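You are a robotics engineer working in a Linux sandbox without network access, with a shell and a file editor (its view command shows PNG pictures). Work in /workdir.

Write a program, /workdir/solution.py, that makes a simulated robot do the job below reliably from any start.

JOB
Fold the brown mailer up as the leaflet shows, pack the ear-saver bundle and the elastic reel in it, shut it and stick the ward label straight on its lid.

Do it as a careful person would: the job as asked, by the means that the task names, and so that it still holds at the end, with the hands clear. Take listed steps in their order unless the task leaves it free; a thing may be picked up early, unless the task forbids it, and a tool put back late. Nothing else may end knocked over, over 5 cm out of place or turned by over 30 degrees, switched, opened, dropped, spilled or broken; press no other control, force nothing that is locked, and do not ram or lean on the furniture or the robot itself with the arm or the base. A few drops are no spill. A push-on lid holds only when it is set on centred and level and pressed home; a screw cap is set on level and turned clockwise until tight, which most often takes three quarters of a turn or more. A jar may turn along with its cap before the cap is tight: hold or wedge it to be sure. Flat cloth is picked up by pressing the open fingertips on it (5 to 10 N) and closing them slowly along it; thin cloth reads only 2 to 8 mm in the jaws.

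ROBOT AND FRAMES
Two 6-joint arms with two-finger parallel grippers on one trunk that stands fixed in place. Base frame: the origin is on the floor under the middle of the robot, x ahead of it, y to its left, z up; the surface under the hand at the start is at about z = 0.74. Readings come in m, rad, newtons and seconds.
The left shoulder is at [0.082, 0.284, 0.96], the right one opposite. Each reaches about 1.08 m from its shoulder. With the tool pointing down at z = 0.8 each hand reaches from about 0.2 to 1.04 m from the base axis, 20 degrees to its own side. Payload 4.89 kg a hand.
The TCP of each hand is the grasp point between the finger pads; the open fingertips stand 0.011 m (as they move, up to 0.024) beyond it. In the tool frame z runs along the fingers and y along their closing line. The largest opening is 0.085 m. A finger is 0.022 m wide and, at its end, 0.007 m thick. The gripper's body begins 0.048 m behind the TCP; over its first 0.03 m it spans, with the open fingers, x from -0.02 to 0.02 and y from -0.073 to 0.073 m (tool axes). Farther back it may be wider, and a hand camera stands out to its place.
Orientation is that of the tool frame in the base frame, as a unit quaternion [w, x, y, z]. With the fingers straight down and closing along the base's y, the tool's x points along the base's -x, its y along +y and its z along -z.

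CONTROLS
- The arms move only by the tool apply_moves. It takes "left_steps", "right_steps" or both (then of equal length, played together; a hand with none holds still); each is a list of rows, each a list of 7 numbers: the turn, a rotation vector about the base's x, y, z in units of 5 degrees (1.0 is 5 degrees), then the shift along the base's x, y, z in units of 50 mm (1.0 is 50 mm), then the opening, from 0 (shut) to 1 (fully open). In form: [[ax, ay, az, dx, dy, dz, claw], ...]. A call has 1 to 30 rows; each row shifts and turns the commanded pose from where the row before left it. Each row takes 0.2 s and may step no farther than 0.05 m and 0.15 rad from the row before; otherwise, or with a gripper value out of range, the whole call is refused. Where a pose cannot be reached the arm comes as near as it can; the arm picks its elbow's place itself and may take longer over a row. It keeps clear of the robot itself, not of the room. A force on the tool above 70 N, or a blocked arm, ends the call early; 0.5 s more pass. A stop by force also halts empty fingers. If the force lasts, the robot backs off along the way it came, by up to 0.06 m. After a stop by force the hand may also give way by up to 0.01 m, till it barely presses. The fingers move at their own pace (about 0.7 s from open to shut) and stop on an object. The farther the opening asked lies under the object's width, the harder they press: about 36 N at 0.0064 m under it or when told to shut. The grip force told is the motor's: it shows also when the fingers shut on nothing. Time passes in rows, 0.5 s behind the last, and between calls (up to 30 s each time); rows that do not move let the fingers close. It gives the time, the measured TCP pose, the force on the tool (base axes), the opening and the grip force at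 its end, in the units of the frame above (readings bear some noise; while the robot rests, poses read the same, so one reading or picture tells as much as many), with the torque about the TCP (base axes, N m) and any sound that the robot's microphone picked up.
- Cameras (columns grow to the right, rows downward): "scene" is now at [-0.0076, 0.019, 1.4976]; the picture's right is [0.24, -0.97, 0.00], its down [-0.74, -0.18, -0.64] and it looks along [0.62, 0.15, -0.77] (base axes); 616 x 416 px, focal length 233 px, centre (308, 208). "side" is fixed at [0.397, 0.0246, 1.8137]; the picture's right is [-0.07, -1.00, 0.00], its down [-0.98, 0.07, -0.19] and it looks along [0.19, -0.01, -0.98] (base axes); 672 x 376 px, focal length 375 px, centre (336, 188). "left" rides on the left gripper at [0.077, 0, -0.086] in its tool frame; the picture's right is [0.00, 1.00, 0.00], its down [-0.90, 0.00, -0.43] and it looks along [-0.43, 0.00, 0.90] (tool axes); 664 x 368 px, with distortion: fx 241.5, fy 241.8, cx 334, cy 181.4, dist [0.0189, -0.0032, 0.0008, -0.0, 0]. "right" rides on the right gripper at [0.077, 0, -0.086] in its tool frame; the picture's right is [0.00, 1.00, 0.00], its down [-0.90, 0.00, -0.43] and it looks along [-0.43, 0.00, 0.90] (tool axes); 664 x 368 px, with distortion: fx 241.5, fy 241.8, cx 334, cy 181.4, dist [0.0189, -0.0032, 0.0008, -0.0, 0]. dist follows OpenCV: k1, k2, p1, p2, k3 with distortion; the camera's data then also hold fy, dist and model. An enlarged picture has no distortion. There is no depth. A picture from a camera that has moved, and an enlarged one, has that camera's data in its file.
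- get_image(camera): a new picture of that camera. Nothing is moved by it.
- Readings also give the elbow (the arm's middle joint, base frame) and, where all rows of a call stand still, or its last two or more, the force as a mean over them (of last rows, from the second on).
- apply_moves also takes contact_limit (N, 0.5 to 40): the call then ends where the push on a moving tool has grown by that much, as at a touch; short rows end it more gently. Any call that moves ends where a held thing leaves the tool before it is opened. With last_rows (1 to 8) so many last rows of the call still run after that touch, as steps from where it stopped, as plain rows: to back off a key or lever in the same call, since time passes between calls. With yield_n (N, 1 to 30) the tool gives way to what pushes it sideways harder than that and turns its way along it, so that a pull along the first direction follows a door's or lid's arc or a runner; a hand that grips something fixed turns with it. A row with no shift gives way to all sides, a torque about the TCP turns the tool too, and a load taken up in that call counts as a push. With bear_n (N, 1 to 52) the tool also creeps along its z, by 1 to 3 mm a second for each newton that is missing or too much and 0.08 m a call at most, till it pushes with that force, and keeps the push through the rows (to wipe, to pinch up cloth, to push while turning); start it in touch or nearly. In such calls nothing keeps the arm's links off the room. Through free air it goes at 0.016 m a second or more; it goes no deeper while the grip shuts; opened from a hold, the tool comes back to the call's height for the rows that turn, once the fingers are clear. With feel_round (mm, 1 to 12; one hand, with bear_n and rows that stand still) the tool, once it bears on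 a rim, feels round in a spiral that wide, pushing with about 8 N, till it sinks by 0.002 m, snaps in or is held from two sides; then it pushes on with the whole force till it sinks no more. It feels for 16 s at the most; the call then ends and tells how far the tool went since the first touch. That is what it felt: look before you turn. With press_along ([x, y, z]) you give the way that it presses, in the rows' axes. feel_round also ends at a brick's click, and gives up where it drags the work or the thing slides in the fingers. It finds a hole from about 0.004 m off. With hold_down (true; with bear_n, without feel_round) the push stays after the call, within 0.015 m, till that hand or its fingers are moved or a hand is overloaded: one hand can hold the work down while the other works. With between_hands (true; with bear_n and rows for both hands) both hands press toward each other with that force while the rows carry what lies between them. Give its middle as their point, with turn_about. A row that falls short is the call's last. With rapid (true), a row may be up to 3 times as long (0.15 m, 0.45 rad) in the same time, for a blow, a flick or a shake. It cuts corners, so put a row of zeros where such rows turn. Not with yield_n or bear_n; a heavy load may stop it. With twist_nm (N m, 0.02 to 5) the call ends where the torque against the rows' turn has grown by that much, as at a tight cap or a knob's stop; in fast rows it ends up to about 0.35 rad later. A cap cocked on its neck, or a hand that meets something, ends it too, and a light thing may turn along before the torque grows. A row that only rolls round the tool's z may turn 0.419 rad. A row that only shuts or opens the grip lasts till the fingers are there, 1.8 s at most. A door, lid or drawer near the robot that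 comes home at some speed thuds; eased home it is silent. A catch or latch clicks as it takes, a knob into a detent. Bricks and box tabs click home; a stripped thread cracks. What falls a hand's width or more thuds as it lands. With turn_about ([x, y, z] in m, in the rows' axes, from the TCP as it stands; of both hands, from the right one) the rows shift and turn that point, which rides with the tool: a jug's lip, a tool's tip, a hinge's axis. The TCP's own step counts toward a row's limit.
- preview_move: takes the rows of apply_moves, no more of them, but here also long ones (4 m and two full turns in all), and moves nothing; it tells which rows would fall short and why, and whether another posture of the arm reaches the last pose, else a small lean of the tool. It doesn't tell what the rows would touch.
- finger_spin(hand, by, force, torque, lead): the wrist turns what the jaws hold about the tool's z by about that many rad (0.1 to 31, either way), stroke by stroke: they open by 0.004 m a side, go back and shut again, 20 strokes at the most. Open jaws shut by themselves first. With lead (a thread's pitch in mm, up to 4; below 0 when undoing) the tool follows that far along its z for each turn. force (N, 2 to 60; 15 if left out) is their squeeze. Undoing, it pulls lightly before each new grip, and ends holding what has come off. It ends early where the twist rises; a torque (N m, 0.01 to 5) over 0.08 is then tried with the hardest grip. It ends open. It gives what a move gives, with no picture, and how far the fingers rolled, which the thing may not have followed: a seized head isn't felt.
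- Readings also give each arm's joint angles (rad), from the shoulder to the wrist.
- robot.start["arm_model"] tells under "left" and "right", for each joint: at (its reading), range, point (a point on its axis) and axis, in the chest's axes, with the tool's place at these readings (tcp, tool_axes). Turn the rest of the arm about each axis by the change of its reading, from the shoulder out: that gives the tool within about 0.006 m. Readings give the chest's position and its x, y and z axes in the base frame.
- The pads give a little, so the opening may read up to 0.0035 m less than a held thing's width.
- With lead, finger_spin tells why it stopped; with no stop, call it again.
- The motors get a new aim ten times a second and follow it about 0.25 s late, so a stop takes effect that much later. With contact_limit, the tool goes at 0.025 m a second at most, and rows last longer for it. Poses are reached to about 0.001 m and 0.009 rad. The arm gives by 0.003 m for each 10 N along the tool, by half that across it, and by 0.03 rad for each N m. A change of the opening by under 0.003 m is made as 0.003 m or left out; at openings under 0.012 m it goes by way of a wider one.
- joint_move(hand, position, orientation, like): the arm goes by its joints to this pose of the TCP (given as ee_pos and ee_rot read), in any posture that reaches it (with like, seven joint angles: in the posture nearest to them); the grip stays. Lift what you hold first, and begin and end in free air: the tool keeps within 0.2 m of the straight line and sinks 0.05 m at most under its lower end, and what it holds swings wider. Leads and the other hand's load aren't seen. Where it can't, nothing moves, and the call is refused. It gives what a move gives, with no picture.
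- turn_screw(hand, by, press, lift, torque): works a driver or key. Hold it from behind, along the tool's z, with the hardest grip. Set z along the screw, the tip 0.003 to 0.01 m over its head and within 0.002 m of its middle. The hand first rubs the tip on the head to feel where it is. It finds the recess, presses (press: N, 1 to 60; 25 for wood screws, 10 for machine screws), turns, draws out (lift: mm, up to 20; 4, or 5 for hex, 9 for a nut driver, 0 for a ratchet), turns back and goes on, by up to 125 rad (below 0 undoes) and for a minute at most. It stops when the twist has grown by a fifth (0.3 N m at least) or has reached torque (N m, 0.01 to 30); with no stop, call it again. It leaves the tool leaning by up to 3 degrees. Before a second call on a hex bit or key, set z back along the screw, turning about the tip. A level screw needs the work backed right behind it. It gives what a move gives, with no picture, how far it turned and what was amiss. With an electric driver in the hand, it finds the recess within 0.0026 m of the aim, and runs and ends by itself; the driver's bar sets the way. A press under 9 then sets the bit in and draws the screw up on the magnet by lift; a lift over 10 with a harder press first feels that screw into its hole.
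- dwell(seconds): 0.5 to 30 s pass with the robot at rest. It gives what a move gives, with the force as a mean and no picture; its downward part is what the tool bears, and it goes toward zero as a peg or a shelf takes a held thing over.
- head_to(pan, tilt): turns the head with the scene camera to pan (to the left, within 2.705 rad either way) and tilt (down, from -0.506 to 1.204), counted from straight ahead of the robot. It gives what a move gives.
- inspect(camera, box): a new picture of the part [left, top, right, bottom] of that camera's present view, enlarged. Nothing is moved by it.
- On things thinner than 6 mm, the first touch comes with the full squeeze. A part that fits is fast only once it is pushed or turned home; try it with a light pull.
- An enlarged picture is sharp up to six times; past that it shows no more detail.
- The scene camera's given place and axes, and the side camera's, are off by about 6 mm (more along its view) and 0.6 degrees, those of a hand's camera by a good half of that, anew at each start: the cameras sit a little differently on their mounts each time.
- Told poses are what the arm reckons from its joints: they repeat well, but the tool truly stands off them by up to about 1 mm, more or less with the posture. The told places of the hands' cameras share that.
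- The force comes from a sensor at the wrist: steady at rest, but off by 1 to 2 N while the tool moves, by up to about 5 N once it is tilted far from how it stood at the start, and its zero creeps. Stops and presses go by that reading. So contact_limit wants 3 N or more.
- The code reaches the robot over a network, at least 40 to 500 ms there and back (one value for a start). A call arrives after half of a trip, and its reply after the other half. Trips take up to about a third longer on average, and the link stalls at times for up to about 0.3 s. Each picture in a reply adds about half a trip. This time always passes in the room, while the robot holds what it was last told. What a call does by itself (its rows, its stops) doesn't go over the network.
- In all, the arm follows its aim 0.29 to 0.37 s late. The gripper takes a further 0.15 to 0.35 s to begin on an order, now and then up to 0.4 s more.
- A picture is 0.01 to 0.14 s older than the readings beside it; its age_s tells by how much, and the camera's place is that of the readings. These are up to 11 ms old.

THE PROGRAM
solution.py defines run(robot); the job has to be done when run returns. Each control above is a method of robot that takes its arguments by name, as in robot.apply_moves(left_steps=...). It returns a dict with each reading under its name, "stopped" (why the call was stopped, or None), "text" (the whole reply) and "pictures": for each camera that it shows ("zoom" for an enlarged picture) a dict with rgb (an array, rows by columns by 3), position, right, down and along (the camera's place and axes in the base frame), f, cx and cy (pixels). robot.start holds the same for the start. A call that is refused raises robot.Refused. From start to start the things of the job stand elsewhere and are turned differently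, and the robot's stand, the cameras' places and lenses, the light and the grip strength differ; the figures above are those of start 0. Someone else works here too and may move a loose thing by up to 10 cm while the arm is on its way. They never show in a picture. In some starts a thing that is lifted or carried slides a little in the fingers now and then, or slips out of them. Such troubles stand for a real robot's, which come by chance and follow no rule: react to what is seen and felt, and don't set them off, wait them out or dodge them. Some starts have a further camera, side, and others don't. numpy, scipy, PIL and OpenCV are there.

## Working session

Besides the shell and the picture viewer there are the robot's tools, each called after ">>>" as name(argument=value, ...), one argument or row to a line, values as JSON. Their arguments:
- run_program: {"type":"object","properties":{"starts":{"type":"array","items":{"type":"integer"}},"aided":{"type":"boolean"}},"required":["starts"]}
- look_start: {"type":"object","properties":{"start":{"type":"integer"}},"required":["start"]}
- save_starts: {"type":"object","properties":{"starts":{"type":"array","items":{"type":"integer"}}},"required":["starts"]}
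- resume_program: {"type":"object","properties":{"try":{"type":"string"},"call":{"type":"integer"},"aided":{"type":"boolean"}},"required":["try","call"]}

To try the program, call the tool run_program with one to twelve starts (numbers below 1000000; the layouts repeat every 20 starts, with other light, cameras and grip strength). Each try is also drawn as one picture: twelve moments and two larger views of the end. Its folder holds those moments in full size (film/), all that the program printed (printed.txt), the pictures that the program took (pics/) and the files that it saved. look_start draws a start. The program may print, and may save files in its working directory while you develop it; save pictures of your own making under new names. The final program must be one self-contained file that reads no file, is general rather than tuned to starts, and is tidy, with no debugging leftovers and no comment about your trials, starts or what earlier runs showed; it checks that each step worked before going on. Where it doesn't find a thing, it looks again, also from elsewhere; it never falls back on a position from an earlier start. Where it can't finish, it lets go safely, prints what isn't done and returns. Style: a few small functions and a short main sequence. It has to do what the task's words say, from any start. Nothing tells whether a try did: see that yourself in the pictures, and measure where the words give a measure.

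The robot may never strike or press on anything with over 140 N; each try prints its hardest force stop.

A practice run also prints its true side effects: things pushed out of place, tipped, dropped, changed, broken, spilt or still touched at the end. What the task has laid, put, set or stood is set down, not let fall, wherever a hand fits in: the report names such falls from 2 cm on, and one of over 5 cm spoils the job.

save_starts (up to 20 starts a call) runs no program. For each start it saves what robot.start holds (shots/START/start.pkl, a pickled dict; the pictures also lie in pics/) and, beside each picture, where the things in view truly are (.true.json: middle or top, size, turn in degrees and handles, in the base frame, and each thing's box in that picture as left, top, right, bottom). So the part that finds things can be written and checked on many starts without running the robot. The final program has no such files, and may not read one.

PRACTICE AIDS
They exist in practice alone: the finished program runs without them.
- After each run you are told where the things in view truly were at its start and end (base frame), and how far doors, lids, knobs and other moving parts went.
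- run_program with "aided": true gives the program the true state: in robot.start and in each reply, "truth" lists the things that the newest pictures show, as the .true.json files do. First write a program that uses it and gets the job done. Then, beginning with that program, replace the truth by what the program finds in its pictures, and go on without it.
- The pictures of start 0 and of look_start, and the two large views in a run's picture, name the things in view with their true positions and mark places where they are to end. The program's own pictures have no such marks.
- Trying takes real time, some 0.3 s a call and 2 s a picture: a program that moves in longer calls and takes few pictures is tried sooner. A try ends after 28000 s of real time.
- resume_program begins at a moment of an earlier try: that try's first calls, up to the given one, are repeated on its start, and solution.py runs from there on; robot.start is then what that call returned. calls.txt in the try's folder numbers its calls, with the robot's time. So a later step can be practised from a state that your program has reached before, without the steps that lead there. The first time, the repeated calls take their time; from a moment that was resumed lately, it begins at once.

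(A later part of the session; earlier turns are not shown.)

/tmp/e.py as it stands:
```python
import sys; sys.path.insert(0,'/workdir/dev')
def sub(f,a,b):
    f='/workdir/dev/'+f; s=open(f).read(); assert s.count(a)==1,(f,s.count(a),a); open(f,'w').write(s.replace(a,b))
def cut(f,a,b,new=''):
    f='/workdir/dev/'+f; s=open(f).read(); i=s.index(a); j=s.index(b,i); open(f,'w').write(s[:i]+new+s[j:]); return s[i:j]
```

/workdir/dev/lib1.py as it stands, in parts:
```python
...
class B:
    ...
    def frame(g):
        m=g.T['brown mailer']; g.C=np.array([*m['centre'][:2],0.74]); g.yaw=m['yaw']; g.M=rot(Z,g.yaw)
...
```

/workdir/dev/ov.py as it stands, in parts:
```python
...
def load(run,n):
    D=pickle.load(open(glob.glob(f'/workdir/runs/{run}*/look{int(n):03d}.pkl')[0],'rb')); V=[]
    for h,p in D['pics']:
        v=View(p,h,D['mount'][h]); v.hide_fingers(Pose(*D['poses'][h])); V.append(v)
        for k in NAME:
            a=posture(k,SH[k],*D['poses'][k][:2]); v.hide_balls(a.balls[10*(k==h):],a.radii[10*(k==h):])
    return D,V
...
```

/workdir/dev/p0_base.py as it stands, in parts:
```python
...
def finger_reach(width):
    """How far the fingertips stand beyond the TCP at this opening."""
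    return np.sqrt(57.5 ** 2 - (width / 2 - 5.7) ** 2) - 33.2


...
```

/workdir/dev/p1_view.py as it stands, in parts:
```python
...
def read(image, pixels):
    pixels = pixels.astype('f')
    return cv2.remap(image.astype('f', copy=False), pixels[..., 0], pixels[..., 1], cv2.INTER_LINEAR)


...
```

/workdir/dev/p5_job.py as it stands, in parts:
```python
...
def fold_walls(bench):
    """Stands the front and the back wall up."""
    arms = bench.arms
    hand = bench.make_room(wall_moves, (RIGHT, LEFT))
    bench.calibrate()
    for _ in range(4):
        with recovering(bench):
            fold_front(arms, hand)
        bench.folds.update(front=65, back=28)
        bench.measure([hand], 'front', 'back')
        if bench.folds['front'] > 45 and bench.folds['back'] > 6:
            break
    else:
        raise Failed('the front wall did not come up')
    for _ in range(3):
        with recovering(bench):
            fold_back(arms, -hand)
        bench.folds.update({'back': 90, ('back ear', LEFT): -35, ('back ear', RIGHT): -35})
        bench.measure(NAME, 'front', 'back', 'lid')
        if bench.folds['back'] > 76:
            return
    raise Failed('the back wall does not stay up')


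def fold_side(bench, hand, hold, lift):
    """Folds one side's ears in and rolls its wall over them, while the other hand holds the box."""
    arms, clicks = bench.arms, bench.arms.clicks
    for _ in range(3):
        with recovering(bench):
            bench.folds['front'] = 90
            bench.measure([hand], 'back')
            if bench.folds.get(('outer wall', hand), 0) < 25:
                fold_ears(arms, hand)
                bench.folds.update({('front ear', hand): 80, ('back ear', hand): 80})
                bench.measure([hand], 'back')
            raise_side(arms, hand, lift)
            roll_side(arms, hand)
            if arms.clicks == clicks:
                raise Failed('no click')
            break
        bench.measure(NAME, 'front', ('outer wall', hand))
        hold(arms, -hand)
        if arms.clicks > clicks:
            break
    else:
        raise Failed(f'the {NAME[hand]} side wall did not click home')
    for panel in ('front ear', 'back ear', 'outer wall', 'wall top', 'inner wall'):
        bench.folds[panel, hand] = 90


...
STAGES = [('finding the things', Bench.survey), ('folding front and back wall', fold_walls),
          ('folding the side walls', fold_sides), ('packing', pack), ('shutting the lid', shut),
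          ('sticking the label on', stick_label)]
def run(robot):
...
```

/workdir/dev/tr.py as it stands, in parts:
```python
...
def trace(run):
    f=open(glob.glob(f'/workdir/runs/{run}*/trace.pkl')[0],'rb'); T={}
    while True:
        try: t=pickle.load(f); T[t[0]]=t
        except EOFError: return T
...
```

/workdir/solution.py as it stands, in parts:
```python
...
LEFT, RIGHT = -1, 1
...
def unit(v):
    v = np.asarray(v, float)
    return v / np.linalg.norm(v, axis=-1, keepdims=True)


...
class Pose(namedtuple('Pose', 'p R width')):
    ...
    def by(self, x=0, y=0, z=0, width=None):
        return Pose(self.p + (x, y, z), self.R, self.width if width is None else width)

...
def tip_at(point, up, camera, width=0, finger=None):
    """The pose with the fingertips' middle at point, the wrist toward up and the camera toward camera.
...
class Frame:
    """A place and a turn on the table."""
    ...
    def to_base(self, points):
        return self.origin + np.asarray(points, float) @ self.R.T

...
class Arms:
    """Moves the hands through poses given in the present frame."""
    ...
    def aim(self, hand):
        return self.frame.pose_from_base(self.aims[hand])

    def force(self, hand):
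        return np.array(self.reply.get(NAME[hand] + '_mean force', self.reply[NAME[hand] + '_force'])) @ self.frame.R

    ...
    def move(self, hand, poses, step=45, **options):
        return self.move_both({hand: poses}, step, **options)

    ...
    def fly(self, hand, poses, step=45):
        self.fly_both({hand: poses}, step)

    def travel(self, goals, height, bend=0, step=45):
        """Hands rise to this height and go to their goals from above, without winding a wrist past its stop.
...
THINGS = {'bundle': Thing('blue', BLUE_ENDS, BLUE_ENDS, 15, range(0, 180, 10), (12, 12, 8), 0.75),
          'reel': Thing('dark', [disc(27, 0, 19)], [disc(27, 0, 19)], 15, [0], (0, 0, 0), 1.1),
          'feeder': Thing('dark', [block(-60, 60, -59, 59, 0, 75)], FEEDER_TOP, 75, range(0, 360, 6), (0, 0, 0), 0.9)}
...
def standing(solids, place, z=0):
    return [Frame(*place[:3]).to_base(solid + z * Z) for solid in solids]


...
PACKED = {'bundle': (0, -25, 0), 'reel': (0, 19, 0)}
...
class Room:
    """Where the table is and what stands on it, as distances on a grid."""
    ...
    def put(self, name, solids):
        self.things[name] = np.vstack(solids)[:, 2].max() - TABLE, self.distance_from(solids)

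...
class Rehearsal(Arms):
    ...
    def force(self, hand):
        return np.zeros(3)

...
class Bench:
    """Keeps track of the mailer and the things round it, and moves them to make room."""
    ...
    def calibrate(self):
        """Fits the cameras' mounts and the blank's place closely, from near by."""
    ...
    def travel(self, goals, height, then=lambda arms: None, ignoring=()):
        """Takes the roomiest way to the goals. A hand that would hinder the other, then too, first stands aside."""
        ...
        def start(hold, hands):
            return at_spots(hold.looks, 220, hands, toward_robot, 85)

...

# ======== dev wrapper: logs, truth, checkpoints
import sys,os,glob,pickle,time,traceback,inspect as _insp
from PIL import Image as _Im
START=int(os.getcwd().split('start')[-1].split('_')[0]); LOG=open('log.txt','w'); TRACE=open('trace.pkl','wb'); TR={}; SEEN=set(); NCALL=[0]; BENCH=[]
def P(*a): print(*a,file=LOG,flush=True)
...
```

```bash
cd /workdir; grep -H "STOP.*passed its limit" runs/*/log.txt | grep -v "NOTE" | sed 's/runs\///; s/\/log.txt: */ /; s/the force on the tool passed its limit//' | cut -c1-90 | tail -30; python - <<'E'
import sys; sys.argv=['x']; exec(open('/workdir/dev/tr.py').read().split("if __name__")[0])
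import os
for d in sorted(glob.glob('/workdir/runs/074*')):
    T=trace(os.path.basename(d)); o=[]
    for n,(_,st,kw,r) in T.items():
        if st.endswith('wedge_up move move_both play') and max(len(v) for v in kw.values() if isinstance(v,list)) in(7,8,9):
            h=[k for k in kw if k.endswith('steps')][0][:-6]; o.append(f"{h[0]} z{r[h+'_ee_pos'][2]*1e3-740-finger_reach(0):.1f} F{r[h+'_force']} g{r[h+'_grasp_force']} w{r[h+'_width']*1e3:.1f} {'STOP' if r['stopped'] else ''}")
    print(d[-4:],*o,sep=' | ')
E
```

```text
012_start14 STOP stopped in row 4 (right hand):  at 70 N (the readings are from after the 
012_start5 STOP stopped in row 4 (right hand):  at 70 N (the readings are from after the s
014_start14 STOP stopped in row 11 (right hand):  at 70 N (the readings are from after the
014_start5 STOP stopped in row 7 (right hand):  at 70 N (the readings are from after the s
015_start14 STOP stopped in row 8 (left hand):  at 70 N (the readings
015_start5 STOP stopped in row 11 (left hand):  at 70 N (the reading
020_start5 STOP stopped in row 14 (right hand):  at 70 N (the readin
034_start174 STOP stopped in row 20 (left hand):  at 70 N (the reading
046_start50 #163 STOP in row 13 (left hand):  at 85
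050_start40 #13 STOP in row 5 (left hand):  at 70 
053_start60 #22 STOP in row 3 (left hand):  at 70 
053_start63 #13 STOP in row 3 (left hand):  at 70 
053_start65 #13 STOP in row 5 (left hand):  at 70 
053_start72 #22 STOP in row 5 (left hand):  at 70 
057_start232 #172 STOP in row 6 (left hand):  at 70 
064_start233 #123 STOP in row 8 (right hand):  at 70
064_start235 #23 STOP in row 7 (right hand):  at 70
064_start42 #18 STOP in row 8 (left hand):  at 113
066_start220 #13 STOP in row 4 (left hand):  at 70 
066_start220 #23 STOP in row 7 (left hand):  at 70 
066_start220 #33 STOP in row 6 (left hand):  at 70 
066_start233 #176 STOP in row 2 (right hand):  at 70
074_start1011 #62 STOP in row 7 (right hand):  at 70
074_start1011 #73 STOP in row 7 (right hand):  at 70
074_start1011 #83 STOP in row 8 (right hand):  at 70
074_start1011 #142 STOP in row 8 (right hand):  at 70
074_start1011 #173 STOP in row 7 (right hand):  at 70
074_start1051 #50 STOP in row 5 (right hand):  at 70
1003 | l z0.1 F[-8.4, 0.6, 2.8] g33.8 w0.0 
1006 | l z-0.3 F[-8.4, 2.0, 6.4] g35.5 w0.0 
1011 | r z0.4 F[-1.0, -1.0, 3.2] g26.2 w0.0 STOP | r z0.3 F[-12.0, -2.2, 9.0] g23.5 w0.0  | r z0.4 F[-0.7, -0.4, 2.4] g26.3 w0.0 STOP | r z0.3 F[-6.8, -2.5, 7.4] g24.1 w0.0 
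1012 | l z-0.5 F[-6.4, 2.0, 4.3] g22.3 w0.0 
1013 | r z-0.6 F[-11.5, 0.4, 6.1] g33.1 w0.0 
1023 | l z0.3 F[-11.8, 1.4, 7.1] g27.6 w0.0 
1031 | l z-0.2 F[-9.0, 5.1, 3.2] g20.1 w0.0 
1032 | l z0.1 F[-6.0, 4.1, 6.4] g29.0 w0.0 
1033 | l z-0.5 F[-7.8, 2.2, 6.2] g19.6 w0.0 
1043 | l z0.1 F[-11.6, 1.1, 4.7] g23.2 w0.0  | l z-0.2 F[-9.5, -0.1, 6.7] g22.9 w0.0 
1051 | l z-0.0 F[-12.5, 1.6, 7.2] g23.1 w0.0  | l z0.2 F[-8.3, 0.3, 3.8] g23.2 w0.0 
```

```bash
cd /workdir; for s in 1043 1051 1011; do echo == $s; sed -n '/ cal /,/^== 1/p' runs/074_start$s/log.txt | grep -v "STOP\|NOTE" | cut -c1-120; done; python - <<'E'
import sys; sys.argv=['x']; exec(open('/workdir/dev/tr.py').read().split("if __name__")[0])
import os
for d in sorted(glob.glob('/workdir/runs/074*')):
    T=trace(os.path.basename(d)); o=''
    for n,(_,st,kw,r) in T.items():
        if 'wedge_up' in st or 'scoop' in st:
            h=[k for k in kw if k.endswith('steps')][0][:-6]; F=r[h+'_force']
            if st.endswith('wedge_up fly fly_both move_both play') and not o.endswith(' '): o+='\n   '
            o+=('S' if 'scoop' in st else '')+f"{F[0]:.0f}/{F[2]:.0f} "
        elif o.endswith(' '): o+='.'
    print(d[-4:],o.replace('\n   ',' || '))
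E
```

```text
== 1043
#76 cal err[-1.2 -0.0 0.3]
#98 meas [382 -196 263] q0.93 err[-1.7 -1.3 -0.1] [8 2] bw=2 fw=10
#122 meas [382 -197 263] q0.90 err[-1.7 -0.5 -0.1] [67 17] bw=17 fw=68
#134 meas [379 -197 262] q0.87 err[-0.8 -0.3 0.1] [63 97 -1] 
== 1 call 135 t=367 wall=916
== 1051
#75 cal err[-0.1 -0.2 -0.2]
#97 meas [393 -180 261] q0.89 err[-1.2 -1.4 0.1] [7 2] bw=2 fw=10
#121 meas [395 -180 261] q0.84 err[-1.1 0.4 -0.3] [66 17] bw=17 fw=66
#133 meas [392 -179 260] q0.84 err[-0.5 -0.6 0.1] [62 97 -1] rbe=-35
== 1 call 134 t=357 wall=931
== 1011
#137 cal err[-1.2 0.1 0.0]
#146 meas [419 -74 268] q0.90 err[0.4 -0.3 0.4] [1 -0] 
#168 meas [420 -77 270] q0.91 err[-0.2 -1.0 -0.2] [10 2] bw=3 fw=12
#177 meas [425 -74 271] q0.88 err[-1.0 -1.3 0.1] tilt3 [13 -1] fw=12
#201 meas [426 -75 272] q0.87 err[-0.0 0.1 0.6] [67 17] bw=17 fw=68
#213 meas [423 -75 272] q0.84 err[-1.5 -0.2 0.2] [63 97 -1] 
== 1 call 214 t=598 wall=1341
1003  || -0/-0 -8/3 -9/3 -8/4 -6/2 -0/-0 S-0/-0 S-3/2 S-3/3 S-2/2 S-3/2 S-3/3 S-2/-2 S-1/0 .
1006  || 0/1 -8/6 -8/6 -6/3 -4/0 1/-0 S-0/2 S-1/4 S-1/2 S-2/4 S-1/3 S-2/5 S-1/1 S-1/2 .
1011  || 0/0 -1/3 . || -1/0 -12/9 -12/9 -0/3 0/2 0/1 S-1/-2 S-2/1 S-3/1 S-6/1 S-1/-3 S-1/-1 . || -0/1 -1/2 . || -0/0 -7/7 -11/8 -6/5 -4/3 -0/2 S-1/-2 S-2/-1 S-3/1 S-3/1 S-3/1 S-3/1 S-3/-3 S-1/-2 .
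1012  || 0/0 -6/4 -7/4 -10/1 -2/-1 -1/-2 S2/3 S1/3 S-0/4 S0/4 S0/3 S-0/4 S1/1 S2/2 .
1013  || 0/1 -12/6 -12/6 -10/5 0/0 1/-0 S-1/2 S-1/2 S-2/5 S-2/4 S-2/7 S-3/4 S-2/-1 S-1/2 .
1023  || 1/0 -12/7 -11/7 0/1 0/0 1/0 S-0/-1 S-2/1 S-2/2 S-2/1 S-3/1 S-3/1 S-2/-2 S0/-0 .
1031  || -0/0 -9/3 -8/3 -8/4 -6/2 -0/-0 S-0/0 S-0/0 S-1/2 S-0/0 S-2/3 S-2/3 S-2/-1 S-0/1 .
1032  || 1/0 -6/6 -8/7 -6/3 -4/1 2/-0 S0/1 S-1/3 S-2/3 S-1/3 S-1/2 S-2/3 S-0/-0 S1/1 .
1033  || -0/-0 -8/6 -9/6 -10/3 -5/1 -0/-1 S-0/1 S-1/3 S-2/4 S-2/3 S-2/3 S-2/3 S-2/0 S-0/0 .
1043  || -0/0 -12/5 -11/5 1/2 0/1 0/1 S-1/-0 S-3/2 S-3/3 S-8/3 S-1/-0 S-1/0 . || -0/0 -10/7 -10/7 1/2 0/1 1/1 S-1/-0 S-2/0 S-2/0 S-2/1 S-1/0 S-2/0 S-3/-1 S-1/-0 .
1051  || -1/0 -12/7 -12/7 -0/0 0/0 0/0 S-0/0 S-2/3 S-3/2 S-7/2 S-0/-0 S0/0 . || 0/0 -8/4 -10/4 -3/0 -2/0 -0/0 S-0/-0 S-1/1 S-2/2 S-2/2 S-2/2 S-3/3 S-2/-0 S-1/0 .
```

```bash
cd /workdir/dev; cat > /tmp/e3.py <<'E'
exec(open('/tmp/e.py').read())
sub('p5_job.py','''    bench.calibrate()
    for _ in range(4):''','''    bench.calibrate()
    for _ in range(9):''')
sub('p5_job.py','''    arms, clicks = bench.arms, bench.arms.clicks
    for _ in range(3):''','''    arms, clicks = bench.arms, bench.arms.clicks
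    for _ in range(4):''')
E
python /tmp/e3.py; cat > smoke.py <<'E'
"""smoke.py run_start : runs solution.py's stages 1.. on a mock robot, from that run's ck_0"""
import sys,os,pickle,glob,copy
d=glob.glob(f'/workdir/runs/{sys.argv[1]}*')[0]; os.makedirs('/tmp/smoke_start7',exist_ok=True); os.chdir('/tmp/smoke_start7')
exec(open('/workdir/solution.py').read().replace('\n\n# ======== dev wrapper','''
exec(open('/workdir/dev/smoke_mock.py').read())
# ======== dev wrapper''') + ("" if '# ======== dev' in open('/workdir/solution.py').read() else "\nexec(open('/workdir/dev/smoke_mock.py').read())"))
run(Mock())
if os.path.exists('log.txt') and 'LOG' in globals(): print(*[l.strip()[:150] for l in open('log.txt') if 'FAIL' in l or '==' in l or 'room' in l],sep='\n')
E
cat > smoke_mock.py <<'E'
S0=pickle.load(open(glob.glob('/workdir/shots/*/start.pkl')[0],'rb')); CK=pickle.load(open(d+'/ck_0.pkl','rb'))
class Mock:
    class Refused(Exception): pass
    def __init__(s): s.start=S0; s.r={k:v for k,v in S0.items() if k!='pictures'}; s.r.update(stopped=None,text='')
    def apply_moves(s,**kw):
        r=s.r=dict(s.r); r['text']='heard click' if any(f.name=='roll_side' for f in __import__('traceback').extract_stack()) else ''
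        for n in('left','right'):
            for row in kw.get(n+'_steps',[]):
                assert np.linalg.norm(row[3:6])<=1.0001 and np.linalg.norm(row[:3])*5<=8.6 and 0<=row[6]<=1,row
                w,x,y,z=r[n+'_ee_rot']; x,y,z,w=(Rotation.from_rotvec(np.array(row[:3])*5,degrees=True)*Rotation.from_quat([x,y,z,w])).as_quat()
                r[n+'_ee_rot']=[w,x,y,z]; r[n+'_ee_pos']=list(np.array(r[n+'_ee_pos'])+np.array(row[3:6])*.05); r[n+'_width']=row[6]*.085
        return r
    def dwell(s,**k): return s.r
    def get_image(s,camera): return dict(s.r,pictures={camera:S0['pictures'].get(camera)})
def _survey(b): b.__dict__.update(CK['bench']); b.room=Room.__new__(Room); b.room.__dict__.update(CK['room']); b.arms.frame=Frame(*CK['frame'])
STAGES[0]=('survey',_survey)
def sweep(views,c,shape,guess,*a): return np.array(guess,float)
def fit(views,c,shape,start,*a): return np.array(start,float),0.9
def _find(b,n,views,around,r):
    b.places[n]=np.array(around,float) if n!='feeder' else b.places[n]; b.room.put(n,standing(THINGS[n].solids,b.places[n])); return True
Bench.find=_find
def _fib(b,n,h): b.places[n]=np.array([*b.arms.frame.to_base(PACKED[n])[:2],b.arms.frame.yaw]); return True
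Bench.find_in_box=_fib; Bench.holds=lambda *a:True
def fit_label(*a): return np.zeros(3)
E
./mkd; time python smoke.py 074_start1006 2>&1 | tail -20
```

```text
== 0 call 1 t=0 wall=0
#12 room [467 -268 262] -1
== 1 call 58 t=0 wall=37
#68 room [407 -281 277] 1
== 2 call 135 t=0 wall=58
#135 room [407 -281 277] {'bundle': -1, 'reel': -1}
== 3 call 170 t=0 wall=70
#180 room [514 -189 239] (1, (1, 1, 45))
== 4 call 220 t=0 wall=113
== 5 call 255 t=0 wall=116
real	1m57.454s
user	1m52.577s
sys	0m4.873s
```

```bash
cd /workdir/dev; ./mkd; cat >> ../solution.py <<'E'
_run=run
def run(robot):
    if START!=1011: return _run(robot)
    arms=Arms(robot); h=RIGHT; cam=np.array([-0.96,-0.28,0])
    arms.fly(LEFT,[tip_at((400,300,1050),Z,-X,85)])
    A,B=np.array([450,-700,740.]),np.array([480,-670,740.])
    arms.travel({h:tip_at(A+(0,0,30),Z,cam)},900)
    side=np.cross(Z,cam)
    variants=dict(base=(0,0,-.3,0,5),firm=(0,0,-3,0,5),leanx=(4,0,0.3,0,5),leany=(0,4,0.1,0,5),both=(3,3,0.5,0,5),w4=(0,0,-.3,4,5),fast=(0,0,-.3,0,22),high=(0,0,.9,0,5))
    res={k:[] for k in variants}
    for rep in range(4):
        for k,(lx,ly,z,w,step) in variants.items():
            up=unit(Z+np.tan(np.radians(lx))*cam+np.tan(np.radians(ly))*side)
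            at=lambda p,dz=0: tip_at(p+(0,0,z+dz),up,cam,w)
            arms.fly(h,[at(A,10)]*3)
            for goal in (B,A,B,A,B,A):
                try: arms.move(h,[at(arms.aim(h).tip*(1,1,0)+(0,0,740)),at(goal)],step); res[k].append('%.0f'%arms.force(h)[2])
                except Failed: res[k].append('X')
            arms.fly(h,[arms.aim(h).by(z=10)])
    for k in res: P(k,*res[k])
E
python -m py_compile ../solution.py
```

```text
(no output)
```

>>> run_program(
  starts=[1011,1003,1006,1012,1013,1031,1033,1051,1040,1042,1049],
  aided=true,
)

```text
start 1011: the program crashed; ended at 3 s after 1 calls; force stops 0; side effects: none; picture: runs/075_start1011/film.png
truly, at the start (base frame, m): brown mailer middle [0.409, -0.354, 0.741], turned -150.0 degrees; ear-saver bundle middle [0.382, -0.084, 0.749], turned -46.0 degrees; brown mailer inside top [0.411, -0.357, 0.743], turned -150.0 degrees; elastic reel middle [0.52, -0.038, 0.749], turned -13.0 degrees; ward label middle [0.295, -0.737, 0.815], turned -57.0 degrees; brown mailer tuck flap middle [0.537, -0.577, 0.741], turned to -0.0 degrees (shut 90.0, open 0.0); label feeder middle [0.335, -0.711, 0.777], turned -57.0 degrees; brown mailer right lid wing middle [0.396, -0.563, 0.741], turned to 0.0 degrees (shut 90.0, open 0.0); brown mailer lid middle [0.496, -0.505, 0.741], turned to -0.0 degrees (shut 90.0, open 0.0); brown mailer right back ear middle [0.344, -0.491, 0.741], turned to 0.0 degrees (shut 90.0, open 0.0); brown mailer back wall middle [0.453, -0.43, 0.741], turned to -0.0 degrees (shut 90.0, open 0.0); brown mailer left lid wing middle [0.596, -0.448, 0.741], turned to 0.0 degrees (shut 90.0, open 0.0); brown mailer left front ear middle [0.475, -0.217, 0.741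], turned to -0.0 degrees (shut 90.0, open 0.0); brown mailer left back ear middle [0.561, -0.367, 0.741], turned to 0.0 degrees (shut 90.0, open 0.0); brown mailer right outer wall middle [0.292, -0.421, 0.741], turned to -0.0 degrees (shut 90.0, open 0.0); brown mailer left wall top middle [0.557, -0.27, 0.741], turned to 0.0 degrees (shut 90.0, open 0.0)
truly, at the end (base frame, m): brown mailer middle [0.409, -0.354, 0.741], turned -150.0 degrees; ear-saver bundle middle [0.382, -0.084, 0.749], turned -46.0 degrees; brown mailer inside top [0.411, -0.357, 0.743], turned -150.0 degrees; elastic reel middle [0.52, -0.038, 0.749], turned -13.0 degrees; ward label middle [0.295, -0.737, 0.815], turned -57.0 degrees; brown mailer tuck flap middle [0.537, -0.577, 0.741], turned to -0.0 degrees (shut 90.0, open 0.0); label feeder middle [0.335, -0.711, 0.777], turned -57.0 degrees; brown mailer right lid wing middle [0.396, -0.563, 0.741], turned to 0.0 degrees (shut 90.0, open 0.0); brown mailer lid middle [0.496, -0.505, 0.741], turned to -0.0 degrees (shut 90.0, open 0.0); brown mailer right back ear middle [0.344, -0.491, 0.741], turned to 0.0 degrees (shut 90.0, open 0.0); brown mailer back wall middle [0.453, -0.43, 0.741], turned to -0.0 degrees (shut 90.0, open 0.0); brown mailer left lid wing middle [0.596, -0.448, 0.741], turned to 0.0 degrees (shut 90.0, open 0.0); brown mailer left back ear middle [0.561, -0.367, 0.741], turned to 0.0 degrees (shut 90.0, open 0.0); brown mailer right outer wall middle [0.292, -0.421, 0.741], turned to -0.0 degrees (shut 90.0, open 0.0); leaflet middle [0.788, -0.405, 0.873], turned -91.0 degrees; brown mailer left outer wall middle [0.526, -0.287, 0.741], turned to -0.0 degrees (shut 90.0, open 0.0)
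truly, parts that move: brown mailer tuck flap turns from 90 (shut) to 0 (open) degrees: -0 at the start, -0 to -0 on the way, -0 at the end; brown mailer right lid wing turns from 90 (shut) to 0 (open) degrees: 0 at the start, 0 to 0 on the way, 0 at the end; brown mailer lid turns from 90 (shut) to 0 (open) degrees: -0 at the start, -0 to -0 on the way, -0 at the end; brown mailer right back ear turns from 90 (shut) to 0 (open) degrees: 0 at the start, 0 to 0 on the way, 0 at the end; brown mailer back wall turns from 90 (shut) to 0 (open) degrees: -0 at the start, -0 to -0 on the way, -0 at the end; brown mailer left lid wing turns from 90 (shut) to 0 (open) degrees: 0 at the start, 0 to 0 on the way, 0 at the end; brown mailer left front ear turns from 90 (shut) to 0 (open) degrees: -0 at the start, -0 to -0 on the way, -0 at the end; brown mailer left back ear turns from 90 (shut) to 0 (open) degrees: 0 at the start, 0 to 0 on the way, 0 at the end
Traceback (most recent call last):
  File "solution.py", line 1980, in run
    arms.fly(LEFT,[tip_at((400,300,1050),Z,-X,85)])
    ~~~~~~~~^^^^^^^^^^^^^^^^^^^^^^^^^^^^^^^^^^^^^^^
  File "solution.py", line 238, in fly
    self.fly_both({hand: poses}, step)
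    ~~~~~~~~~~~~~^^^^^^^^^^^^^^^^^^^^^
  File "solution.py", line 233, in fly_both
    self.move_both(ways, step)
    ~~~~~~~~~~~~~~^^^^^^^^^^^^
  File "solution.py", line 226, in move_both
    return self.play(self.interpolate(ways, step), **options)
           ~~~~~~~~~^^^^^^^^^^^^^^^^^^^^^^^^^^^^^^^^^^^^^^^^^
  File "solution.py", line 221, in play
    raise Failed('an arm did not get there: ' + (stopped or 'out of reach'))
<run_path>.Failed: an arm did not get there: out of reach

start 1003: the program ran to its end; ended at 986 s after 324 calls; force stops 0; side effects: none; picture: runs/075_start1003/film.png
truly, at the start (base frame, m): brown mailer middle [0.332, -0.404, 0.741], turned -76.0 degrees; ear-saver bundle middle [0.3, -0.061, 0.749], turned -128.0 degrees; brown mailer inside top [0.336, -0.403, 0.743], turned -76.0 degrees; elastic reel middle [0.514, -0.084, 0.749], turned -74.0 degrees; ward label middle [0.501, -0.752, 0.815], turned -54.0 degrees; brown mailer right back ear middle [0.447, -0.504, 0.741], turned to 0.0 degrees (shut 90.0, open 0.0); brown mailer right outer wall middle [0.365, -0.535, 0.741], turned to -0.0 degrees (shut 90.0, open 0.0); brown mailer back wall middle [0.417, -0.382, 0.741], turned to -0.0 degrees (shut 90.0, open 0.0); brown mailer right lid wing middle [0.53, -0.472, 0.741], turned to 0.0 degrees (shut 90.0, open 0.0); brown mailer right wall top middle [0.374, -0.569, 0.741], turned to 0.0 degrees (shut 90.0, open 0.0); brown mailer right inner wall middle [0.383, -0.602, 0.741], turned to 0.0 degrees (shut 90.0, open 0.0); brown mailer lid middle [0.501, -0.361, 0.741], turned to -0.0 degrees (shut 90.0, open 0.0); brown mailer right front ear middle [0.279, -0.547, 0.741], turned to -0.0 degrees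 (shut 90.0, open 0.0); small stock carton middle [0.83, -0.06, 0.785], turned -90.0 degrees; brown mailer front wall middle [0.247, -0.426, 0.741], turned to 0.0 degrees (shut 90.0, open 0.0); brown mailer tuck flap middle [0.581, -0.34, 0.741], turned to -0.0 degrees (shut 90.0, open 0.0)
truly, at the end (base frame, m): ward label middle [0.51, -0.11, 0.804], turned -113.0 degrees; brown mailer left wall top middle [0.561, -0.002, 0.804], turned to 92.5 degrees (shut 90.0, open 0.0); brown mailer right wall top middle [0.482, -0.186, 0.804], turned to 92.7 degrees (shut 90.0, open 0.0); brown mailer left outer wall middle [0.562, 0.001, 0.773], turned to 89.6 degrees (shut 90.0, open 0.0); brown mailer right outer wall middle [0.481, -0.189, 0.773], turned to 89.6 degrees (shut 90.0, open 0.0); brown mailer left lid wing middle [0.557, -0.015, 0.78], turned to 103.2 degrees (shut 90.0, open 0.0); brown mailer left inner wall middle [0.559, -0.005, 0.773], turned to 86.9 degrees (shut 90.0, open 0.0); brown mailer right lid wing middle [0.489, -0.174, 0.78], turned to 103.2 degrees (shut 90.0, open 0.0); brown mailer right inner wall middle [0.484, -0.183, 0.773], turned to 86.6 degrees (shut 90.0, open 0.0); brown mailer lid middle [0.522, -0.094, 0.802], turned to 91.5 degrees (shut 90.0, open 0.0); brown mailer front wall middle [0.469, -0.072, 0.773], turned to 89.4 degrees (shut 90.0, open 0.0); brown mailer back wall middle [0.573, -0.116, 0.773], turned to 90.9 degrees (shut 90.0, open 0.0); small stock carton middle [0.83, -0.06, 0.785], turned -90.0 degrees
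truly, parts that move: brown mailer right back ear turns from 90 (shut) to 0 (open) degrees: 0 at the start, -62.3 to 152.5 on the way, 89.5 at the end; brown mailer right outer wall turns from 90 (shut) to 0 (open) degrees: -0 at the start, -0 to 90.4 on the way, 89.6 at the end; brown mailer back wall turns from 90 (shut) to 0 (open) degrees: -0 at the start, -0 to 157.6 on the way, 90.9 at the end; brown mailer right lid wing turns from 90 (shut) to 0 (open) degrees: 0 at the start, 0 to 172 on the way, 103.2 at the end; brown mailer right wall top turns from 90 (shut) to 0 (open) degrees: 0 at the start, 0 to 95.5 on the way, 92.7 at the end; brown mailer right inner wall turns from 90 (shut) to 0 (open) degrees: 0 at the start, 0 to 99.1 on the way, 86.6 at the end; brown mailer lid turns from 90 (shut) to 0 (open) degrees: -0 at the start, -1.1 to 91.5 on the way, 91.5 at the end; brown mailer right front ear turns from 90 (shut) to 0 (open) degrees: -0 at the start, -0.3 to 160.2 on the way, 89.5 at the end

start 1006: the program ran to its end; ended at 843 s after 296 calls; force stops 0; side effects: none; picture: runs/075_start1006/film.png
truly, at the start (base frame, m): brown mailer middle [0.487, -0.344, 0.741], turned -83.0 degrees; ear-saver bundle middle [0.702, -0.015, 0.749], turned -1.0 degrees; brown mailer inside top [0.491, -0.343, 0.743], turned -83.0 degrees; elastic reel middle [0.577, -0.093, 0.749], turned 73.0 degrees; ward label middle [0.565, -0.657, 0.815], turned -111.0 degrees; brown mailer left inner wall middle [0.463, -0.141, 0.741], turned to 0.0 degrees (shut 90.0, open 0.0); brown mailer left wall top middle [0.467, -0.175, 0.741], turned to 0.0 degrees (shut 90.0, open 0.0); brown mailer left back ear middle [0.558, -0.209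, 0.741], turned to 0.0 degrees (shut 90.0, open 0.0); brown mailer left outer wall middle [0.471, -0.21, 0.741], turned to -0.0 degrees (shut 90.0, open 0.0); brown mailer left lid wing middle [0.647, -0.208, 0.741], turned to 0.0 degrees (shut 90.0, open 0.0); brown mailer right inner wall middle [0.512, -0.546, 0.741], turned to 0.0 degrees (shut 90.0, open 0.0); brown mailer right wall top middle [0.508, -0.512, 0.741], turned to 0.0 degrees (shut 90.0, open 0.0); brown mailer right outer wall middle [0.504, -0.478, 0.741], turned to -0.0 degrees (shut 90.0, open 0.0); brown mailer right front ear middle [0.416, -0.478, 0.741], turned to -0.0 degrees (shut 90.0, open 0.0); label feeder middle [0.609, -0.674, 0.777], turned -111.0 degrees; brown mailer right back ear middle [0.588, -0.457, 0.741], turned to 0.0 degrees (shut 90.0, open 0.0)
truly, at the end (base frame, m): ward label middle [0.502, -0.205, 0.804], turned -121.0 degrees; brown mailer left wall top middle [0.569, -0.103, 0.804], turned to 92.7 degrees (shut 90.0, open 0.0); brown mailer right wall top middle [0.467, -0.276, 0.804], turned to 93.0 degrees (shut 90.0, open 0.0); brown mailer left outer wall middle [0.57, -0.1, 0.773], turned to 89.6 degrees (shut 90.0, open 0.0); brown mailer right outer wall middle [0.465, -0.279, 0.773], turned to 89.6 degrees (shut 90.0, open 0.0); brown mailer left lid wing middle [0.563, -0.115, 0.78], turned to 103.2 degrees (shut 90.0, open 0.0); brown mailer left inner wall middle [0.567, -0.106, 0.773], turned to 86.7 degrees (shut 90.0, open 0.0); brown mailer right lid wing middle [0.474, -0.265, 0.78], turned to 103.2 degrees (shut 90.0, open 0.0); brown mailer right inner wall middle [0.468, -0.272, 0.773], turned to 86.4 degrees (shut 90.0, open 0.0); brown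 mailer lid middle [0.518, -0.19, 0.802], turned to 91.5 degrees (shut 90.0, open 0.0); brown mailer front wall middle [0.469, -0.161, 0.773], turned to 89.3 degrees (shut 90.0, open 0.0); brown mailer back wall middle [0.566, -0.218, 0.773], turned to 90.9 degrees (shut 90.0, open 0.0); small stock carton middle [0.93, -0.01, 0.785], turned -90.0 degrees
truly, parts that move: brown mailer left inner wall turns from 90 (shut) to 0 (open) degrees: 0 at the start, 0 to 100.2 on the way, 86.7 at the end; brown mailer left wall top turns from 90 (shut) to 0 (open) degrees: 0 at the start, -0.9 to 98.3 on the way, 92.7 at the end; brown mailer left back ear turns from 90 (shut) to 0 (open) degrees: 0 at the start, -62.9 to 157.1 on the way, 89.5 at the end; brown mailer left outer wall turns from 90 (shut) to 0 (open) degrees: -0 at the start, -0 to 90.4 on the way, 89.6 at the end; brown mailer left lid wing turns from 90 (shut) to 0 (open) degrees: 0 at the start, 0 to 172 on the way, 103.2 at the end; brown mailer right inner wall turns from 90 (shut) to 0 (open) degrees: 0 at the start, 0 to 98.9 on the way, 86.4 at the end; brown mailer right wall top turns from 90 (shut) to 0 (open) degrees: 0 at the start, 0 to 99.3 on the way, 93 at the end; brown mailer right outer wall turns from 90 (shut) to 0 (open) degrees: -0 at the start, -0 to 90.4 on the way, 89.6 at the end

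start 1012: the program ran to its end; ended at 964 s after 323 calls; force stops 0; side effects: none; picture: runs/075_start1012/film.png
truly, at the start (base frame, m): brown mailer middle [0.424, -0.432, 0.741], turned -103.0 degrees; ear-saver bundle middle [0.333, -0.112, 0.749], turned 51.0 degrees; brown mailer inside top [0.428, -0.433, 0.743], turned -103.0 degrees; elastic reel middle [0.635, -0.163, 0.749], turned -76.0 degrees; ward label middle [0.466, -0.745, 0.815], turned -76.0 degrees; brown mailer right wall top middle [0.386, -0.598, 0.741], turned to 0.0 degrees (shut 90.0, open 0.0); brown mailer right inner wall middle [0.378, -0.631, 0.741], turned to 0.0 degrees (shut 90.0, open 0.0); brown mailer right outer wall middle [0.393, -0.564, 0.741], turned to -0.0 degrees (shut 90.0, open 0.0); brown mailer right back ear middle [0.48, -0.573, 0.741], turned to 0.0 degrees (shut 90.0, open 0.0); label feeder middle [0.512, -0.734, 0.777], turned -76.0 degrees; brown mailer right front ear middle [0.311, -0.534, 0.741], turned to -0.0 degrees (shut 90.0, open 0.0); brown mailer right lid wing middle [0.568, -0.584, 0.741], turned to 0.0 degrees (shut 90.0, open 0.0); brown mailer back wall middle [0.51, -0.452, 0.741], turned to -0.0 degrees (shut 90.0, open 0.0); brown mailer front wall middle [0.338, -0.412, 0.741], turned to 0.0 degrees (shut 90.0, open 0.0); brown mailer lid middle [0.594, -0.472, 0.741], turned to -0.0 degrees (shut 90.0, open 0.0); brown mailer left inner wall middle [0.47, -0.233, 0.741], turned to 0.0 degrees (shut 90.0, open 0.0)
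truly, at the end (base frame, m): ward label middle [0.526, -0.136, 0.804], turned -118.0 degrees; brown mailer left wall top middle [0.586, -0.033, 0.804], turned to 92.4 degrees (shut 90.0, open 0.0); brown mailer right wall top middle [0.493, -0.211, 0.804], turned to 92.9 degrees (shut 90.0, open 0.0); brown mailer left outer wall middle [0.588, -0.03, 0.773], turned to 89.6 degrees (shut 90.0, open 0.0); brown mailer right outer wall middle [0.492, -0.214, 0.773], turned to 89.6 degrees (shut 90.0, open 0.0); brown mailer left lid wing middle [0.581, -0.046, 0.78], turned to 103.2 degrees (shut 90.0, open 0.0); brown mailer left inner wall middle [0.585, -0.037, 0.773], turned to 87.0 degrees (shut 90.0, open 0.0); brown mailer right lid wing middle [0.501, -0.199, 0.78], turned to 103.2 degrees (shut 90.0, open 0.0); brown mailer lid middle [0.54, -0.122, 0.802], turned to 91.5 degrees (shut 90.0, open 0.0); brown mailer front wall middle [0.489, -0.096, 0.773], turned to 89.4 degrees (shut 90.0, open 0.0); brown mailer back wall middle [0.589, -0.148, 0.773], turned to 90.9 degrees (shut 90.0, open 0.0); small stock carton middle [0.88, -0.06, 0.785], turned -90.0 degrees
truly, parts that move: brown mailer right wall top turns from 90 (shut) to 0 (open) degrees: 0 at the start, 0 to 97.5 on the way, 92.9 at the end; brown mailer right inner wall turns from 90 (shut) to 0 (open) degrees: 0 at the start, 0 to 99.5 on the way, 86.4 at the end; brown mailer right outer wall turns from 90 (shut) to 0 (open) degrees: -0 at the start, -0 to 90.4 on the way, 89.6 at the end; brown mailer right back ear turns from 90 (shut) to 0 (open) degrees: 0 at the start, -63.2 to 153.9 on the way, 89.5 at the end; brown mailer right front ear turns from 90 (shut) to 0 (open) degrees: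 -0 at the start, -0.2 to 161 on the way, 89.5 at the end; brown mailer right lid wing turns from 90 (shut) to 0 (open) degrees: 0 at the start, 0 to 172 on the way, 103.2 at the end; brown mailer back wall turns from 90 (shut) to 0 (open) degrees: -0 at the start, -0.1 to 157.8 on the way, 90.9 at the end; brown mailer front wall turns from 90 (shut) to 0 (open) degrees: 0 at the start, 0 to 133.1 on the way, 89.4 at the end

start 1013: the program ran to its end; ended at 1121 s after 371 calls; force stops 0; side effects: none; picture: runs/075_start1013/film.png
truly, at the start (base frame, m): brown mailer middle [0.359, -0.42, 0.741], turned -101.0 degrees; ear-saver bundle middle [0.278, -0.131, 0.749], turned 75.0 degrees; brown mailer inside top [0.363, -0.421, 0.743], turned -101.0 degrees; elastic reel middle [0.436, -0.109, 0.749], turned -175.0 degrees; ward label middle [0.363, -0.816, 0.815], turned -101.0 degrees; brown mailer back wall middle [0.445, -0.436, 0.741], turned to -0.0 degrees (shut 90.0, open 0.0); brown mailer lid middle [0.53, -0.452, 0.741], turned to -0.0 degrees (shut 90.0, open 0.0); brown mailer right back ear middle [0.421, -0.559, 0.741], turned to 0.0 degrees (shut 90.0, open 0.0); brown mailer right lid wing middle [0.509, -0.566, 0.741], turned to 0.0 degrees (shut 90.0, open 0.0); small stock carton middle [0.83, -0.11, 0.785], turned -90.0 degrees; brown mailer right outer wall middle [0.334, -0.553, 0.741], turned to -0.0 degrees (shut 90.0, open 0.0); brown mailer tuck flap middle [0.612, -0.468, 0.741], turned to -0.0 degrees (shut 90.0, open 0.0); brown mailer left back ear middle [0.467, -0.313, 0.741], turned to 0.0 degrees (shut 90.0, open 0.0); brown mailer left lid wing middle [0.552, -0.339, 0.741], turned to 0.0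 degrees (shut 90.0, open 0.0); brown mailer right wall top middle [0.327, -0.587, 0.741], turned to 0.0 degrees (shut 90.0, open 0.0); brown mailer left inner wall middle [0.397, -0.219, 0.741], turned to 0.0 degrees (shut 90.0, open 0.0)
truly, at the end (base frame, m): ward label middle [0.533, -0.158, 0.804], turned -116.0 degrees; brown mailer left wall top middle [0.587, -0.052, 0.804], turned to 92.5 degrees (shut 90.0, open 0.0); brown mailer right wall top middle [0.502, -0.233, 0.804], turned to 93.0 degrees (shut 90.0, open 0.0); brown mailer left outer wall middle [0.588, -0.049, 0.773], turned to 89.6 degrees (shut 90.0, open 0.0); brown mailer left lid wing middle [0.582, -0.065, 0.78], turned to 103.2 degrees (shut 90.0, open 0.0); brown mailer left inner wall middle [0.585, -0.055, 0.773], turned to 86.8 degrees (shut 90.0, open 0.0); brown mailer right outer wall middle [0.5, -0.236, 0.773], turned to 89.6 degrees (shut 90.0, open 0.0); brown mailer right lid wing middle [0.508, -0.221, 0.78], turned to 103.2 degrees (shut 90.0, open 0.0); brown mailer right inner wall middle [0.503, -0.23, 0.773], turned to 86.3 degrees (shut 90.0, open 0.0); brown mailer lid middle [0.545, -0.143, 0.802], turned to 91.5 degrees (shut 90.0, open 0.0); brown mailer front wall middle [0.493, -0.118, 0.773], turned to 89.4 degrees (shut 90.0, open 0.0); brown mailer back wall middle [0.595, -0.166, 0.773], turned to 90.9 degrees (shut 90.0, open 0.0); small stock carton middle [0.83, -0.11, 0.785], turned -90.0 degrees; leaflet middle [0.784, -0.489, 0.873], turned -89.0 degrees
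truly, parts that move: brown mailer back wall turns from 90 (shut) to 0 (open) degrees: -0 at the start, -0.1 to 157.7 on the way, 90.9 at the end; brown mailer lid turns from 90 (shut) to 0 (open) degrees: -0 at the start, -1.1 to 91.5 on the way, 91.5 at the end; brown mailer right back ear turns from 90 (shut) to 0 (open) degrees: 0 at the start, -63.9 to 157 on the way, 89.5 at the end; brown mailer right lid wing turns from 90 (shut) to 0 (open) degrees: 0 at the start, 0 to 172 on the way, 103.2 at the end; brown mailer right outer wall turns from 90 (shut) to 0 (open) degrees: -0 at the start, -0 to 90.5 on the way, 89.6 at the end; brown mailer tuck flap turns from 90 (shut) to 0 (open) degrees: -0 at the start, -0 to 112.9 on the way, 88.1 at the end; brown mailer left back ear turns from 90 (shut) to 0 (open) degrees: 0 at the start, -64 to 151.9 on the way, 89.5 at the end; brown mailer left lid wing turns from 90 (shut) to 0 (open) degrees: 0 at the start, 0 to 172 on the way, 103.2 at the end

start 1031: the program ran to its end; ended at 1080 s after 346 calls; force stops 1, the hardest at 70 N; side effects: none; picture: runs/075_start1031/film.png
truly, at the start (base frame, m): brown mailer middle [0.409, -0.354, 0.741], turned -150.0 degrees; ear-saver bundle middle [0.382, -0.084, 0.749], turned -46.0 degrees; brown mailer inside top [0.411, -0.357, 0.743], turned -150.0 degrees; elastic reel middle [0.52, -0.039, 0.749], turned -13.0 degrees; ward label middle [0.295, -0.737, 0.815], turned -57.0 degrees; brown mailer lid middle [0.496, -0.505, 0.741], turned to -0.0 degrees (shut 90.0, open 0.0); brown mailer back wall middle [0.453, -0.43, 0.741], turned to -0.0 degrees (shut 90.0, open 0.0); brown mailer right lid wing middle [0.396, -0.563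, 0.741], turned to 0.0 degrees (shut 90.0, open 0.0); brown mailer right back ear middle [0.344, -0.491, 0.741], turned to 0.0 degrees (shut 90.0, open 0.0); brown mailer tuck flap middle [0.537, -0.577, 0.741], turned to -0.0 degrees (shut 90.0, open 0.0); brown mailer left lid wing middle [0.596, -0.448, 0.741], turned to 0.0 degrees (shut 90.0, open 0.0); brown mailer left back ear middle [0.561, -0.367, 0.741], turned to 0.0 degrees (shut 90.0, open 0.0); brown mailer left inner wall middle [0.586, -0.253, 0.741], turned to 0.0 degrees (shut 90.0, open 0.0); small stock carton middle [0.83, -0.06, 0.785], turned -90.0 degrees; brown mailer left front ear middle [0.475, -0.217, 0.741], turned to -0.0 degrees (shut 90.0, open 0.0); brown mailer right outer wall middle [0.292, -0.421, 0.741], turned to -0.0 degrees (shut 90.0, open 0.0)
truly, at the end (base frame, m): ward label middle [0.504, -0.102, 0.804], turned -105.0 degrees; brown mailer left wall top middle [0.538, 0.013, 0.804], turned to 92.4 degrees (shut 90.0, open 0.0); brown mailer right wall top middle [0.489, -0.181, 0.804], turned to 93.6 degrees (shut 90.0, open 0.0); brown mailer left outer wall middle [0.539, 0.016, 0.773], turned to 89.6 degrees (shut 90.0, open 0.0); brown mailer right outer wall middle [0.488, -0.185, 0.773], turned to 89.6 degrees (shut 90.0, open 0.0); brown mailer left lid wing middle [0.536, 0.0, 0.78], turned to 103.2 degrees (shut 90.0, open 0.0); brown mailer left inner wall middle [0.537, 0.009, 0.773], turned to 86.9 degrees (shut 90.0, open 0.0); brown mailer right lid wing middle [0.494, -0.168, 0.78], turned to 103.2 degrees (shut 90.0, open 0.0); brown mailer right inner wall middle [0.49, -0.178, 0.773], turned to 85.7 degrees (shut 90.0, open 0.0); brown mailer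 lid middle [0.514, -0.084, 0.802], turned to 91.5 degrees (shut 90.0, open 0.0); brown mailer front wall middle [0.459, -0.07, 0.773], turned to 89.4 degrees (shut 90.0, open 0.0); brown mailer back wall middle [0.568, -0.098, 0.773], turned to 90.9 degrees (shut 90.0, open 0.0); small stock carton middle [0.83, -0.06, 0.785], turned -90.0 degrees; leaflet middle [0.788, -0.406, 0.873], turned -91.0 degrees
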